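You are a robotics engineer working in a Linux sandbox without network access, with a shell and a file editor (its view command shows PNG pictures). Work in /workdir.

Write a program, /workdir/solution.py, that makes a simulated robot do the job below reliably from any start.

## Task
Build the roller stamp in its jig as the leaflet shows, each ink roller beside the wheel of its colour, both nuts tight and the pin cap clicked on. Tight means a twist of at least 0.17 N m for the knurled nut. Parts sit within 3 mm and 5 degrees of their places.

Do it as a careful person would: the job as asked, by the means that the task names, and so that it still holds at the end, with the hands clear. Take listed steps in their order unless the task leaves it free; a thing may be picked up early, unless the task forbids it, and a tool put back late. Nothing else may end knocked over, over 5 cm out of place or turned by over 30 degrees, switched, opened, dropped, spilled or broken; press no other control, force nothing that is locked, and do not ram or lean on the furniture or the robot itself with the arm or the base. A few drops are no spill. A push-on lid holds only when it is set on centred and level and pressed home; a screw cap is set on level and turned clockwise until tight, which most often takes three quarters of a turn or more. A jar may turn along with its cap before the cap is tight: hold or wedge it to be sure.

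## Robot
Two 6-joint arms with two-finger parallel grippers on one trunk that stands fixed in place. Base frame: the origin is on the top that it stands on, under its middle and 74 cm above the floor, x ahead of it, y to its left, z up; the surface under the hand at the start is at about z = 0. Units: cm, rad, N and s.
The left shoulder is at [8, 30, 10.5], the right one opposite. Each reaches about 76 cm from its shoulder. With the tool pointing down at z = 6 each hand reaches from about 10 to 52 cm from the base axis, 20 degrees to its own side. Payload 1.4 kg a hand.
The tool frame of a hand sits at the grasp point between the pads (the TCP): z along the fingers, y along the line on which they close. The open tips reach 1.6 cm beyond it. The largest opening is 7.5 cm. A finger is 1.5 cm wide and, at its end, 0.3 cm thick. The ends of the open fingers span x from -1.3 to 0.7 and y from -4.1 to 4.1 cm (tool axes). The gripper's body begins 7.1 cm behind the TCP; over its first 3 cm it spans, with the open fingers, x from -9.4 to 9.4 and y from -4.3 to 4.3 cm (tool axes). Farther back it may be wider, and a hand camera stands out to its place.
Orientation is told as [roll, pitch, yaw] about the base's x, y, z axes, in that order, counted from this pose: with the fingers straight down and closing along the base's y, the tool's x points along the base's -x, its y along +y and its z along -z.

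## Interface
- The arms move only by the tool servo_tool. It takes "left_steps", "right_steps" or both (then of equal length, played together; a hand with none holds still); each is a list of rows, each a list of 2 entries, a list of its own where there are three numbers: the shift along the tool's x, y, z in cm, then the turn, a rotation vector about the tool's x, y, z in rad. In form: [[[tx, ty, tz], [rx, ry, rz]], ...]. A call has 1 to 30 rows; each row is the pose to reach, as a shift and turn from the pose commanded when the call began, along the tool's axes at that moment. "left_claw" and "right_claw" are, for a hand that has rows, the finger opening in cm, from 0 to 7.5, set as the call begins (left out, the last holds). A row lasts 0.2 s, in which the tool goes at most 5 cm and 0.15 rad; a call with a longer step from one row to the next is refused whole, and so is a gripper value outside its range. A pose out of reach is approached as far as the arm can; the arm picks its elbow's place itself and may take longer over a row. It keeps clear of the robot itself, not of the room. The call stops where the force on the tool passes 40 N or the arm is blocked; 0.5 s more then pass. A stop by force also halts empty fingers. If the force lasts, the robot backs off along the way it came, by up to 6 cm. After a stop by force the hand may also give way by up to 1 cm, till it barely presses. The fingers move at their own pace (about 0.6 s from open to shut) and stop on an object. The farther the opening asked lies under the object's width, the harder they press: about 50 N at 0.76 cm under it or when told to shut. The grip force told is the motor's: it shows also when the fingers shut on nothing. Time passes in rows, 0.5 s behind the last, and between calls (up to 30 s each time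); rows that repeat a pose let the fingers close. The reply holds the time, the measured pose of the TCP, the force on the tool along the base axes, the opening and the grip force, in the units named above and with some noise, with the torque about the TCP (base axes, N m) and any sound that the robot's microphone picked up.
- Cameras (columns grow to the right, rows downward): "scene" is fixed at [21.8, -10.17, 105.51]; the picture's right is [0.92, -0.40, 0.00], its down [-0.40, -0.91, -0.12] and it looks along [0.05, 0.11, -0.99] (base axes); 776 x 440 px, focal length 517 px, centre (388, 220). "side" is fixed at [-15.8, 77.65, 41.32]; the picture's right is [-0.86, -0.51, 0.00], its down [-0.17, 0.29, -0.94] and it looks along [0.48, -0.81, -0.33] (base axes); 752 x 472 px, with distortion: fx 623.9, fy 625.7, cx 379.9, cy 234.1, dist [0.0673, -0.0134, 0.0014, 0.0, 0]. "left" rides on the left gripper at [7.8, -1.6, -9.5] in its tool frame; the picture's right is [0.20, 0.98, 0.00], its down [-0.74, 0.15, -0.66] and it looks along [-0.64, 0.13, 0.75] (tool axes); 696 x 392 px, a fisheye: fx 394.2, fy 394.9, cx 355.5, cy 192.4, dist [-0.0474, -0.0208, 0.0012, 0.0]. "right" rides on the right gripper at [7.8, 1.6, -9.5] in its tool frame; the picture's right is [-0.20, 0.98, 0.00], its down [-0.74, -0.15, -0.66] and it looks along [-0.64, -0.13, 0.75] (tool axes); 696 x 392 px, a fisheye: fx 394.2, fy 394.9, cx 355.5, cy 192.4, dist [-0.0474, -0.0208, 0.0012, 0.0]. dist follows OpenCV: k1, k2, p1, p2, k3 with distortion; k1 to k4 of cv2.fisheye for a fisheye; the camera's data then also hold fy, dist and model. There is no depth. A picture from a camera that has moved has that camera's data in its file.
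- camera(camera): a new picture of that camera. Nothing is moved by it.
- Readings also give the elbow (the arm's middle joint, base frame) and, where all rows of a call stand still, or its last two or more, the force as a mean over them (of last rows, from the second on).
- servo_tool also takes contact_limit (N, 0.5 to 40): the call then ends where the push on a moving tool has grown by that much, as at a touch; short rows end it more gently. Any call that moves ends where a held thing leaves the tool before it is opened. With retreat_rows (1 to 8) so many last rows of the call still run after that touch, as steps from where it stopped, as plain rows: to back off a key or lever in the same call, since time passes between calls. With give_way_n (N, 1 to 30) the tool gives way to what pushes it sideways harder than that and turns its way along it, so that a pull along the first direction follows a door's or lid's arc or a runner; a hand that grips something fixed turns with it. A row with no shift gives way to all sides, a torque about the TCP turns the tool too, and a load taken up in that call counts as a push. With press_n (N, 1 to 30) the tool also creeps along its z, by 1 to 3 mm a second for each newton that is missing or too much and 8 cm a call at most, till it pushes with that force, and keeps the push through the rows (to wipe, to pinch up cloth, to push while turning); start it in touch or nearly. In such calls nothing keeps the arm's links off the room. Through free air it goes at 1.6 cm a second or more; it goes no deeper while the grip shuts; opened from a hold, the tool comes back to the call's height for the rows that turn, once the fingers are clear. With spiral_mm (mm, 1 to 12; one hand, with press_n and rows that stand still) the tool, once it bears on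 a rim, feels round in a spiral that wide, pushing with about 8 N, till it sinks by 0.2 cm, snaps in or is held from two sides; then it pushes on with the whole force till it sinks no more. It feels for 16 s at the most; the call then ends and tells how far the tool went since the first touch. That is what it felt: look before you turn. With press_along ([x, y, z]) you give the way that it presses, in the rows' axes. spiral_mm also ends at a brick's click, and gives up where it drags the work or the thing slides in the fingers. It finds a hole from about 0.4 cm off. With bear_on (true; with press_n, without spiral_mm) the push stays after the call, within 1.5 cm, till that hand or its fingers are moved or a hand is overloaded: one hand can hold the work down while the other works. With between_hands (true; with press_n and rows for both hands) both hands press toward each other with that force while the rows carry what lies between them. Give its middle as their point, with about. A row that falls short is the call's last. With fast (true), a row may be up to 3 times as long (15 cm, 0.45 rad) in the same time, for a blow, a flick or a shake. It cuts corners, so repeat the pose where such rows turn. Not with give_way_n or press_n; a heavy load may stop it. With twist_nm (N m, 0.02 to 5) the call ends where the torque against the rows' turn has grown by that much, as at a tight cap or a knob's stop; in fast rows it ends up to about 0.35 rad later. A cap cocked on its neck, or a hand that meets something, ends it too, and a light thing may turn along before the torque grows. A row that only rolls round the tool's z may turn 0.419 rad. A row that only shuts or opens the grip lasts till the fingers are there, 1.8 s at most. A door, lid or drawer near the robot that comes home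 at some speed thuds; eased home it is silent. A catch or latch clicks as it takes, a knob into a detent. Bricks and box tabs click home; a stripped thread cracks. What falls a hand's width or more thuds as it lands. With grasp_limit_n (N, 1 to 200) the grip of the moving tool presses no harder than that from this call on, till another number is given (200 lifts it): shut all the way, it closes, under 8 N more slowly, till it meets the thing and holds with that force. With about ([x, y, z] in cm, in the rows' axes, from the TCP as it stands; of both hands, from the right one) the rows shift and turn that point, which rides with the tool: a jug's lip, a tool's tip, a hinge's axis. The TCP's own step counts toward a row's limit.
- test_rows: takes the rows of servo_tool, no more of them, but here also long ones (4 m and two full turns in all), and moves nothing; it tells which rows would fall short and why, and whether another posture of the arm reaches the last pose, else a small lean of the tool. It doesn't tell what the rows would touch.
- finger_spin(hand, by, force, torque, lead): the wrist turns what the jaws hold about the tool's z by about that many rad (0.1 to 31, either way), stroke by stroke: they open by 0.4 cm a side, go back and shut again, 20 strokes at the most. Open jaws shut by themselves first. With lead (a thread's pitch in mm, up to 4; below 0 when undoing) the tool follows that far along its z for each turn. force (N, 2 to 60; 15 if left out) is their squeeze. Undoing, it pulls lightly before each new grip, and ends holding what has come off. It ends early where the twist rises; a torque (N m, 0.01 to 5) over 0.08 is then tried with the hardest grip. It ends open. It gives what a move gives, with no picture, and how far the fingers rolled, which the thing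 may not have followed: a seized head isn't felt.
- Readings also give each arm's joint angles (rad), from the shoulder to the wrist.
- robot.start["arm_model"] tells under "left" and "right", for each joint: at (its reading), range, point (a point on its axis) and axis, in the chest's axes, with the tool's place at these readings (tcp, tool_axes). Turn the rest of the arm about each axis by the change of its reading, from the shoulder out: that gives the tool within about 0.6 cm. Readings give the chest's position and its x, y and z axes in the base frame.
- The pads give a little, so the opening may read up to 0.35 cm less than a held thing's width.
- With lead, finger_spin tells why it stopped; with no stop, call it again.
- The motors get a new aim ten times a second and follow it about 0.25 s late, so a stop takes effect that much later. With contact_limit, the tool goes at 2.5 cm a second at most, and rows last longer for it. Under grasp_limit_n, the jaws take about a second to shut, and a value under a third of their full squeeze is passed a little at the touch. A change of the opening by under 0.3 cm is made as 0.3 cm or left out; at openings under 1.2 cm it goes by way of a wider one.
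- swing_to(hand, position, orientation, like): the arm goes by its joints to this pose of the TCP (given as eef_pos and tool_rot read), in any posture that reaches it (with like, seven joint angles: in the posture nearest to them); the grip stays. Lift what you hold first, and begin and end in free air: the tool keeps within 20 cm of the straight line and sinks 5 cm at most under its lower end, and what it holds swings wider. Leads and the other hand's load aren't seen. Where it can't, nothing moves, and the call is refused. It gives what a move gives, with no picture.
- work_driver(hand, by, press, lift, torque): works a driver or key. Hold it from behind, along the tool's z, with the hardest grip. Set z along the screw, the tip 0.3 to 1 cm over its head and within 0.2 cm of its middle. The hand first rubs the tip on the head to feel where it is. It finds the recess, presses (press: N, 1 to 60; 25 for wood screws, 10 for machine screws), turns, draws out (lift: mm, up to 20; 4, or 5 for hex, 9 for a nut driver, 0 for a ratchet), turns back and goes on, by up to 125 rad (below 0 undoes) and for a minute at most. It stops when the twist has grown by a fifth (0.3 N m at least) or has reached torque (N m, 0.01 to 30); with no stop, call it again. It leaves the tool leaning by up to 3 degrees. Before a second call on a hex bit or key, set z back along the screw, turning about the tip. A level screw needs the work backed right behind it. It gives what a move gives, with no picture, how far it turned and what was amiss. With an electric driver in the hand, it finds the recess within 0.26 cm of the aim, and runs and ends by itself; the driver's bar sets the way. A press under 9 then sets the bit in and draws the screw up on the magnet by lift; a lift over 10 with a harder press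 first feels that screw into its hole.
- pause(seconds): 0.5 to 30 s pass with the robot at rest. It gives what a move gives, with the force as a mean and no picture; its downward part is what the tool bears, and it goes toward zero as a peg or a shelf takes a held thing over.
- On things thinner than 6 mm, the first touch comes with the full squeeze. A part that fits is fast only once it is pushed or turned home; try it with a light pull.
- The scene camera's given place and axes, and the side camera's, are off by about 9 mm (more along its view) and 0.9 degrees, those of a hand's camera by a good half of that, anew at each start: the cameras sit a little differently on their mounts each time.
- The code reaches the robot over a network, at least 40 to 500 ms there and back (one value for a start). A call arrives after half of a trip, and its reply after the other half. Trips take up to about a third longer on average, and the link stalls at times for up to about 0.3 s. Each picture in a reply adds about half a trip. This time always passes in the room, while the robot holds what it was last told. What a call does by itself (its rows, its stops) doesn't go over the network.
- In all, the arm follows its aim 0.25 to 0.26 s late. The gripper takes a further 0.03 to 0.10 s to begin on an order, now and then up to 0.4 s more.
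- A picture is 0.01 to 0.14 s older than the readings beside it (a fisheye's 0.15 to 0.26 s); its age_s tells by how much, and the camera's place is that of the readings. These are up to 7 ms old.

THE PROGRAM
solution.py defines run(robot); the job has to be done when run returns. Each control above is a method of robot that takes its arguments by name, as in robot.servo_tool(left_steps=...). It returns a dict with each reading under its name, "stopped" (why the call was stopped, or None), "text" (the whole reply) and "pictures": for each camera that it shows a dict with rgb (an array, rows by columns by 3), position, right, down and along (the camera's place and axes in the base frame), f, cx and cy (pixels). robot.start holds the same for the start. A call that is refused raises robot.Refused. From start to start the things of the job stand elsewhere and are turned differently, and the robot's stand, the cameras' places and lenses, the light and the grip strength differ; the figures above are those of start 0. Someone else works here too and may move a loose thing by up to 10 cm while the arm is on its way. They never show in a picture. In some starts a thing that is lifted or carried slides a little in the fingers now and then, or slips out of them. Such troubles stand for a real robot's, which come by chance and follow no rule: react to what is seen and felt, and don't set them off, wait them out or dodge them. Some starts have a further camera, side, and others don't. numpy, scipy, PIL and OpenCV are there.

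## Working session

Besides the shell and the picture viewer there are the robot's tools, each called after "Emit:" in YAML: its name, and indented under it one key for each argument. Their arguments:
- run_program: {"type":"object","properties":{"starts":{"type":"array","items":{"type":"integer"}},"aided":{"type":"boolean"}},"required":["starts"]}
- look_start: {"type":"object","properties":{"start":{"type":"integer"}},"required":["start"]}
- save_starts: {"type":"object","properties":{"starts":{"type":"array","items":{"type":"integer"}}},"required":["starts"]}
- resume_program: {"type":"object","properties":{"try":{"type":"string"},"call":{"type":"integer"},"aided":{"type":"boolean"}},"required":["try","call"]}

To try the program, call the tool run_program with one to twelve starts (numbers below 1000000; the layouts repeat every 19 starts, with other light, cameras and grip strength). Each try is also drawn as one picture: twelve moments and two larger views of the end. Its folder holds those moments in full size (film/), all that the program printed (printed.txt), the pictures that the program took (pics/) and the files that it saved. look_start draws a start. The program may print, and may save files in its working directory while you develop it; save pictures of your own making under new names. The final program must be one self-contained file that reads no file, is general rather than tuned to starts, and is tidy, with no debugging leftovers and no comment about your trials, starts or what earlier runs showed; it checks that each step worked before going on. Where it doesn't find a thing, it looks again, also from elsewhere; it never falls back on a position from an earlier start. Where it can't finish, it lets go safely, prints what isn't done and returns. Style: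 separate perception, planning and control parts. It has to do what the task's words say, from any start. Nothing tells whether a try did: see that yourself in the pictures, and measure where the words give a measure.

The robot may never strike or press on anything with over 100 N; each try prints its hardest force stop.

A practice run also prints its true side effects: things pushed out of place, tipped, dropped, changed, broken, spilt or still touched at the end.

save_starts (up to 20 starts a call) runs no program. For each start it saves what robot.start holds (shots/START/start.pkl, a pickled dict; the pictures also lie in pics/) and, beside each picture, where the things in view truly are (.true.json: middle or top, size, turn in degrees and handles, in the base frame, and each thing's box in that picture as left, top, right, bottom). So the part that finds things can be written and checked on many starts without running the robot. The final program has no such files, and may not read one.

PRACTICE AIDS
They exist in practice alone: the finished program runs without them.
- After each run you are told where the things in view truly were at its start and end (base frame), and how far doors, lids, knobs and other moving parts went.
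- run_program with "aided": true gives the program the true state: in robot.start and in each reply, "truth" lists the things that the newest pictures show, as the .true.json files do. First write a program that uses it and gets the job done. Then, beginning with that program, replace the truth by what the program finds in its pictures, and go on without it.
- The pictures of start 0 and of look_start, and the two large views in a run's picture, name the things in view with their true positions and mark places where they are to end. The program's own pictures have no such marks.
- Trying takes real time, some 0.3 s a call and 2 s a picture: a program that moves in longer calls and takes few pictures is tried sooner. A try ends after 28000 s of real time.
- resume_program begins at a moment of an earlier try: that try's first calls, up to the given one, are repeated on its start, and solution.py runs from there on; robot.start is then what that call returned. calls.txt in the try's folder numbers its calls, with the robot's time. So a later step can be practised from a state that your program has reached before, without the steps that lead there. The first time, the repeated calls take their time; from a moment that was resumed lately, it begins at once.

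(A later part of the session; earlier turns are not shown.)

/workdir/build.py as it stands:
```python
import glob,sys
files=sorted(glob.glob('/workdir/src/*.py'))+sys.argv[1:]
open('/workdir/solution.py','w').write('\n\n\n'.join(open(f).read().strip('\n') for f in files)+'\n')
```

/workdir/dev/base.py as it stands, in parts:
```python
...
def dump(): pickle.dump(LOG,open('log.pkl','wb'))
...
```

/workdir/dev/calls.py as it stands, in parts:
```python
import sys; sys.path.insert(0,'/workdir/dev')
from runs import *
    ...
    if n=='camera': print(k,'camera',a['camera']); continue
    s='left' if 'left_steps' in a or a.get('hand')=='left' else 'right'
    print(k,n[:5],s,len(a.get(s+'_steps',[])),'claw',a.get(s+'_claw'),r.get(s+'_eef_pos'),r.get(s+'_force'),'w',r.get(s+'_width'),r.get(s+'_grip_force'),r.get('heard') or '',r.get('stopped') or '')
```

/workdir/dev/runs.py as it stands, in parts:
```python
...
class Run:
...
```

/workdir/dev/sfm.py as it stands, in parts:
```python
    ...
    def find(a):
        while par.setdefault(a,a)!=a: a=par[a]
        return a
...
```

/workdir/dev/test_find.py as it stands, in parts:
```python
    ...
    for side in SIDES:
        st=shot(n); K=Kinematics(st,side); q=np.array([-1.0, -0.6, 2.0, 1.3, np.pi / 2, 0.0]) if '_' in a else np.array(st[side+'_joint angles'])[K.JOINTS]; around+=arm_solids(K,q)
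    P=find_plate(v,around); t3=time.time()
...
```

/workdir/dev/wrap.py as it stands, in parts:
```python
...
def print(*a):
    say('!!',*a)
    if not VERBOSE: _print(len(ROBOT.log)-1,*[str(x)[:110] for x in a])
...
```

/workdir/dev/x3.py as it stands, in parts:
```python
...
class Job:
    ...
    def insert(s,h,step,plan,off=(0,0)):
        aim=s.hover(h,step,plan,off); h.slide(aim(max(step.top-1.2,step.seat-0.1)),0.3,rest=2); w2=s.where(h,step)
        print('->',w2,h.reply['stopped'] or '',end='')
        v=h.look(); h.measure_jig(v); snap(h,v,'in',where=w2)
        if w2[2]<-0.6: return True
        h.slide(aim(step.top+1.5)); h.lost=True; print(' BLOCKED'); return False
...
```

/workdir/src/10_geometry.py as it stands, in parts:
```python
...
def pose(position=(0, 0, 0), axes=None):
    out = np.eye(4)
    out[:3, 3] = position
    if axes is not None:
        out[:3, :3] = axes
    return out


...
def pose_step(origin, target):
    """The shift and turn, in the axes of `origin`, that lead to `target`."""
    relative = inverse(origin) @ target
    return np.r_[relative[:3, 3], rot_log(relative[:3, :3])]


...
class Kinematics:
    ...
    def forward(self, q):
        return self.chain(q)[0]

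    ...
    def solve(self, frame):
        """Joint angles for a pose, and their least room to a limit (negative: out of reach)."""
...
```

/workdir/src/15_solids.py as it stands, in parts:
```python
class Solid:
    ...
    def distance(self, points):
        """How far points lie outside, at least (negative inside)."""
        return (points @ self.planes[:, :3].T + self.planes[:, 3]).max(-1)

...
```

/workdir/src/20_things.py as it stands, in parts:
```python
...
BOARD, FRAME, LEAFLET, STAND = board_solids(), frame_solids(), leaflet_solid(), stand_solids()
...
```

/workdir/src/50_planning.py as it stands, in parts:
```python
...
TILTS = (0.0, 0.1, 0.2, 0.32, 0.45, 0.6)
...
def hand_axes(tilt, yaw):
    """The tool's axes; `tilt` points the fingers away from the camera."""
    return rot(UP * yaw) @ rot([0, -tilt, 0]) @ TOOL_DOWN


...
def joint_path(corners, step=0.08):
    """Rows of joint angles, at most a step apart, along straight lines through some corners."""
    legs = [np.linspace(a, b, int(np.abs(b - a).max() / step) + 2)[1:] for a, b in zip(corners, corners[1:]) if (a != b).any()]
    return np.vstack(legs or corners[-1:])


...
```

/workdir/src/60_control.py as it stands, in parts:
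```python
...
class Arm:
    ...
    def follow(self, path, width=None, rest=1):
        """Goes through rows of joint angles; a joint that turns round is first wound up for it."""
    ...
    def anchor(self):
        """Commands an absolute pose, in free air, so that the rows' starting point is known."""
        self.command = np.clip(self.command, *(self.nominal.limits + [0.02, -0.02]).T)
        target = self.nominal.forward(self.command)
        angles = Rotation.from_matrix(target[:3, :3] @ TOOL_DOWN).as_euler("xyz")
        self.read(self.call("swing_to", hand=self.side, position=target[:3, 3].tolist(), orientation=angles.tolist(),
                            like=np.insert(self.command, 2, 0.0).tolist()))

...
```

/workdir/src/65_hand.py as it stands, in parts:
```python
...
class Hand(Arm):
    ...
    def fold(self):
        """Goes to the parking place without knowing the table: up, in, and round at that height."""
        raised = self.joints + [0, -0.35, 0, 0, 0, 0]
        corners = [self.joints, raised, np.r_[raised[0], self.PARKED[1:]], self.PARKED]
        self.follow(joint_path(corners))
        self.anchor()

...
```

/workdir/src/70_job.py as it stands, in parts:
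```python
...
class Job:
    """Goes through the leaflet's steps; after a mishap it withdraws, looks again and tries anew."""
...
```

View /tmp/a.png

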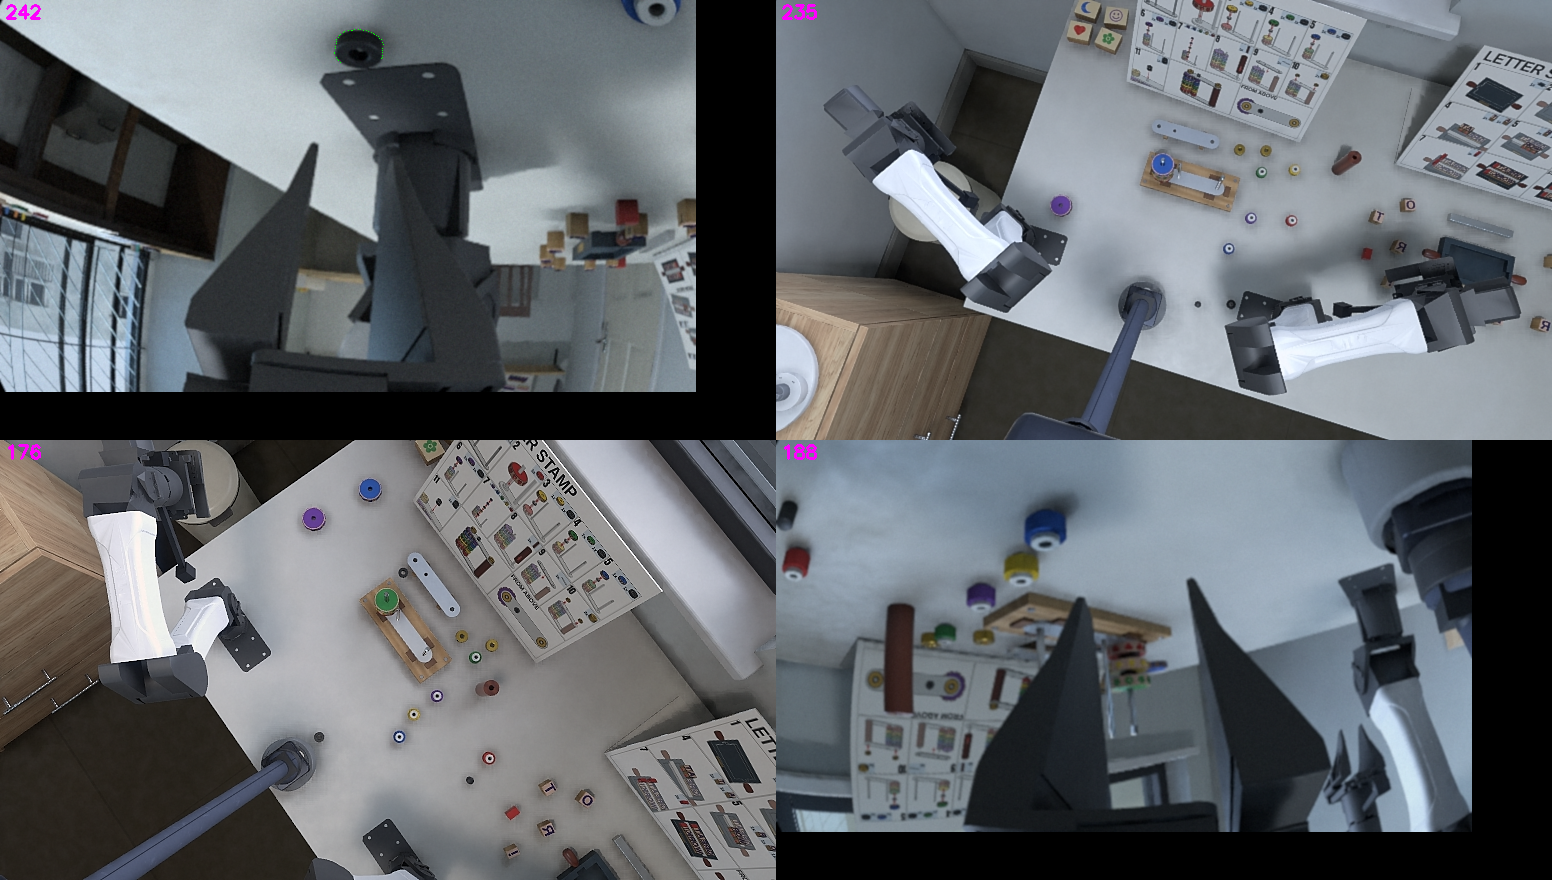

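```bash
cd /workdir && python - <<'E'
import sys,re; sys.path.insert(0,'/workdir/dev')
from runs import *
for d in sorted(glob.glob('runs/016_*')):
    R=Run(d[5:]); n0=0
    for k,(n,a,r) in enumerate(R.log):
        if 'refused' in r: print(d[5:],k,'REFUSED',r['refused'][:150]); continue
        for l in r.get('text','').split('\n'):
            if 'reach' in l or 'short' in l:
                s='left' if 'left_steps' in a else 'right'
                n0+=1
                if n0<7: print(d[5:],k,len(a.get(s+'_steps',[])),r[s+'_eef_pos'],r[s+'_joint angles'],l[l.find('can:'):][:130])
    print(d[5:],n0)
E
```

```text
016_start0 0
016_start1 0
016_start10 185 30 [12.88, -11.38, 8.95] [1.215, -0.688, 0.0, 2.475, 0.78, 1.595, 0.099] can: row 29 (row 29: the arm would meet the robot's body; short by 0.5 cm and 0.017 rad)
016_start10 186 3 [12.94, -11.28, 8.93] [1.215, -0.688, 0.0, 2.475, 0.775, 1.599, 0.103] can: row 1 (row 1: the arm would meet the robot's body; short by 1.6 cm and 0.07 rad)
016_start10 187 4 [12.94, -11.29, 8.92] [1.215, -0.688, 0.0, 2.477, 0.775, 1.599, 0.103] can: row 1 (row 1: the arm would meet the robot's body; short by 0.5 cm and 0.035 rad)
016_start10 3
016_start11 188 7 [16.42, -16.65, 2.63] [1.442, 0.778, 0.0, 1.14, 1.199, 1.581, -1.901] can: row 5 (row 5: the arm would meet the robot's body; short by 0.4 cm and 0.0 rad)
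016_start11 1
016_start13 0
016_start14 0
016_start18 0
016_start2 0
016_start3 0
016_start5 0
016_start6 0
016_start8 238 4 [6.46, -17.38, 7.74] [1.485, 0.45, 0.0, 1.527, 0.623, 1.232, -0.476] can: row 3 (row 3: the arm would meet the robot's body; short by 1.7 cm and 0.035 rad)
016_start8 240 2 [6.37, -17.39, 7.7] [1.485, 0.45, 0.0, 1.529, 0.62, 1.23, -0.476] can: row 2 (row 2: the arm would meet the robot's body; short by 1.8 cm and 0.035 rad)
016_start8 241 4 [6.43, -17.4, 7.67] [1.485, 0.449, 0.0, 1.531, 0.62, 1.236, -0.476] can: row 2 (row 2: the arm would meet the robot's body; short by 0.5 cm and 0.0 rad)
016_start8 244 4 [6.38, -17.32, 7.67] [1.487, 0.449, 0.0, 1.531, 0.625, 1.229, -0.501] can: row 3 (row 3: the arm would meet the robot's body; short by 0.4 cm and 0.0 rad)
016_start8 245 13 [6.77, -17.22, 7.68] [1.489, 0.449, 0.0, 1.524, 0.639, 1.258, -0.497] can: row 7 (row 7: the arm would meet the robot's body; short by 0.7 cm and 0.0 rad)
016_start8 253 4 [6.36, -17.42, 8.02] [1.485, 0.449, 0.0, 1.518, 0.632, 1.222, -0.494] can: row 2 (row 2: the arm would meet the robot's body; short by 0.3 cm and 0.0 rad)
016_start8 20
```

```bash
cd /workdir && cat > dev/probe.py <<'E'
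import pickle
def run(robot):
    job=Job(robot); out=[]
    for h in job.hands.values(): h.fold()
    rng=np.random.default_rng(0)
    for side,h in job.hands.items():
        K=h.nominal; n=0
        while n<(330 if side=='left' else 120):
            x,y=rng.uniform(0,22),rng.uniform(-42,42); tilt=rng.choice(TILTS); yaw=rng.uniform(-np.pi,np.pi)
            if min(s.distance(np.array([x,y,0.3])) for s in STAND)<1: continue
            zs=np.linspace(19,-1,21); tools=np.array([pose((x,y,z),hand_axes(tilt,yaw)) for z in zs])
            q,room=K.solve(tools)
            if room[-2]<0.03 or room[5:].min()<0.0: continue
            ok=room>0.01; first=np.flatnonzero(~ok).max()+1 if (~ok).any() else 0
            q=q[first:]; zs=zs[first:]
            mid=np.r_[q[0][0],-0.3,1.5,1.0,np.pi/2,q[0][5]]
            qs=np.vstack([np.linspace(h.command,mid,6)[1:],np.linspace(mid,q[0],5)[1:-1],q])
            o=K.forward(h.command)
            steps=[pose_step(o,K.forward(r)).reshape(2,3).tolist() for r in qs]
            try: r=robot.test_rows(**{side+'_steps':steps}); t=r['text']
            except robot.Refused as e: t='REF '+str(e)
            out.append((side,x,y,tilt,yaw,qs,t)); n+=1
            if n<3: print(r.keys(),t[:400])
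    pickle.dump((robot.start['arm_model'],out),open('probe.pkl','wb'))
E
python build.py dev/probe.py
```

```text
(no output)
```

Emit:
run_program:
  starts: [8]

```text
start 8: the program crashed; ended at 57 s after 139 calls; force stops 0; side effects: none; picture: runs/017_start8/film.png
truly, at the start (base frame, cm): red picture wheel middle [18.7, -0.4, 0.6], turned -58.0 degrees; red ink roller middle [26.9, -25.8, 1.0], turned -138.0 degrees; yellow picture wheel middle [37.9, 14.8, 0.6], turned -86.0 degrees; spacer ring middle [10.8, -10.3, 0.4], turned -65.0 degrees; yellow ink roller middle [38.3, -23.6, 1.0], turned 83.0 degrees; green picture wheel middle [20.2, 13.5, 0.6], turned 71.0 degrees; spacer ring middle [10.7, -0.5, 0.4], turned -67.0 degrees; green ink roller middle [35.5, -16.7, 1.0], turned -83.0 degrees; blue picture wheel middle [35.1, 26.2, 0.6], turned -88.0 degrees; spacer ring middle [5.7, -18.1, 0.4], turned 26.0 degrees; blue ink roller middle [17.0, -14.3, 1.0], turned 122.0 degrees; purple picture wheel middle [15.5, 23.7, 0.6], turned 22.0 degrees; spacer ring middle [12.0, -5.1, 0.4], turned -18.0 degrees; purple ink roller middle [24.9, -17.2, 1.0], turned 75.0 degrees; wooden grip middle [41.6, -33.2, 4.8], turned 25.0 degrees; side plate middle [39.0, 2.0, 1.3], turned -90.0 degrees
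truly, at the end (base frame, cm): red picture wheel middle [18.7, -0.4, 0.6], turned -58.0 degrees; red ink roller middle [26.9, -25.8, 1.0], turned -138.0 degrees; yellow picture wheel middle [37.9, 14.8, 0.6], turned -86.0 degrees; spacer ring middle [10.8, -10.3, 0.4], turned -65.0 degrees; yellow ink roller middle [38.3, -23.6, 1.0], turned 83.0 degrees; green picture wheel middle [20.2, 13.5, 0.6], turned 71.0 degrees; spacer ring middle [10.7, -0.5, 0.4], turned -67.0 degrees; green ink roller middle [35.5, -16.7, 1.0], turned -83.0 degrees; blue picture wheel middle [35.1, 26.2, 0.6], turned -88.0 degrees; spacer ring middle [5.7, -18.1, 0.4], turned 26.0 degrees; blue ink roller middle [17.0, -14.3, 1.0], turned 122.0 degrees; purple picture wheel middle [15.5, 23.7, 0.6], turned 22.0 degrees; spacer ring middle [12.0, -5.1, 0.4], turned -18.0 degrees; purple ink roller middle [24.9, -17.2, 1.0], turned 75.0 degrees; wooden grip middle [41.6, -33.2, 4.8], turned 25.0 degrees; side plate middle [39.0, 2.0, 1.3], turned -90.0 degrees
dict_keys(['stopped', 'text', 'left hand would fall short', 'pictures']) left hand would fall short: row 22, 23, 24, 25 (row 22: the arm would meet the robot's body; short by 0.6 cm and 0.0 rad; no clear posture reaches the last pose from here; it does with the tool turned by [-0.157, 0.209, 0.0] rad about the base axes)
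dict_keys(['stopped', 'text', 'left hand would fall short', 'pictures']) left hand would fall short: row 5, 20, 21, 22, 23, 24, 25, 26 (row 5: joint 4 at its end (1 is at the shoulder); short by 13.3 cm and 4.398 rad; no clear posture reaches the last pose from here; it does with the tool turned by [0.122, 0.209, -0.105] rad about the base axes)
Traceback (most recent call last):
  File "solution.py", line 1902, in run
    mid=np.r_[q[0][0],-0.3,1.5,1.0,np.pi/2,q[0][5]]
              ~^^^
IndexError: index 0 is out of bounds for axis 0 with size 0
```

```bash
cd /workdir && cat > dev/probe.py <<'E'
import pickle
def run(robot):
    job=Job(robot); out=[]
    for h in job.hands.values(): h.fold()
    rng=np.random.default_rng(0)
    for side,h in job.hands.items():
        K=h.nominal; n=0
        h.follow(joint_path([h.joints,np.r_[0.5,-0.3,1.5,1.0,np.pi/2,0]])); h.anchor()
        while n<(330 if side=='left' else 150):
            x,y=rng.uniform(0,22),rng.uniform(-42,42); tilt=rng.choice(TILTS); yaw=rng.uniform(-np.pi,np.pi)
            if min(s.distance(np.array([x,y,0.3])) for s in STAND)<1: continue
            zs=np.linspace(17,-1,19); tools=np.array([pose((x,y,z),hand_axes(tilt,yaw)) for z in zs])
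            q,room=K.solve(tools)
            if room[6:].min()<0.02: continue
            ok=room>0.01; first=np.flatnonzero(~ok).max()+1 if (~ok).any() else 0
            q=q[first:]
            mid=np.r_[q[0][0],-0.3,1.5,1.0,np.pi/2,q[0][5]]
            qs=np.vstack([np.linspace(h.command,mid,8)[1:],np.linspace(mid,q[0],6)[1:-1],q])
            o=K.forward(h.command)
            steps=[pose_step(o,K.forward(r)).reshape(2,3).tolist() for r in qs]
            try: r=robot.test_rows(**{side+'_steps':steps}); t=r['text']
            except robot.Refused as e: t='REF '+str(e)
            out.append((side,x,y,tilt,yaw,qs,t)); n+=1
        h.follow(joint_path([h.joints,h.PARKED])); h.anchor()
    pickle.dump((robot.start['arm_model'],out),open('probe.pkl','wb'))
E
python build.py dev/probe.py
```

```text
(no output)
```

Emit:
run_program:
  starts: [8]

```text
start 8: the program ran to its end; ended at 188 s after 492 calls; force stops 0; side effects: none; picture: runs/018_start8/film.png
truly, at the start (base frame, cm): red picture wheel middle [18.7, -0.4, 0.6], turned -58.0 degrees; red ink roller middle [26.9, -25.8, 1.0], turned -138.0 degrees; yellow picture wheel middle [37.9, 14.8, 0.6], turned -86.0 degrees; spacer ring middle [10.8, -10.3, 0.4], turned -65.0 degrees; yellow ink roller middle [38.3, -23.6, 1.0], turned 83.0 degrees; green picture wheel middle [20.2, 13.5, 0.6], turned 71.0 degrees; spacer ring middle [10.7, -0.5, 0.4], turned -67.0 degrees; green ink roller middle [35.5, -16.7, 1.0], turned -83.0 degrees; blue picture wheel middle [35.1, 26.2, 0.6], turned -88.0 degrees; spacer ring middle [5.7, -18.1, 0.4], turned 26.0 degrees; blue ink roller middle [17.0, -14.3, 1.0], turned 122.0 degrees; purple picture wheel middle [15.5, 23.7, 0.6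], turned 22.0 degrees; spacer ring middle [12.0, -5.1, 0.4], turned -18.0 degrees; purple ink roller middle [24.9, -17.2, 1.0], turned 75.0 degrees; wooden grip middle [41.6, -33.2, 4.8], turned 25.0 degrees; side plate middle [39.0, 2.0, 1.3], turned -90.0 degrees
truly, at the end (base frame, cm): red picture wheel middle [18.7, -0.4, 0.6], turned -58.0 degrees; red ink roller middle [26.9, -25.8, 1.0], turned -138.0 degrees; yellow picture wheel middle [37.9, 14.8, 0.6], turned -86.0 degrees; spacer ring middle [10.8, -10.3, 0.4], turned -65.0 degrees; yellow ink roller middle [38.3, -23.6, 1.0], turned 83.0 degrees; green picture wheel middle [20.2, 13.5, 0.6], turned 71.0 degrees; spacer ring middle [10.7, -0.5, 0.4], turned -67.0 degrees; green ink roller middle [35.5, -16.7, 1.0], turned -83.0 degrees; blue picture wheel middle [35.1, 26.2, 0.6], turned -88.0 degrees; spacer ring middle [5.7, -18.1, 0.4], turned 26.0 degrees; blue ink roller middle [17.0, -14.3, 1.0], turned 122.0 degrees; purple picture wheel middle [15.5, 23.7, 0.6], turned 22.0 degrees; spacer ring middle [12.0, -5.1, 0.4], turned -18.0 degrees; purple ink roller middle [24.9, -17.2, 1.0], turned 75.0 degrees; wooden grip middle [41.6, -33.2, 4.8], turned 25.0 degrees; side plate middle [39.0, 2.0, 1.3], turned -90.0 degrees
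```

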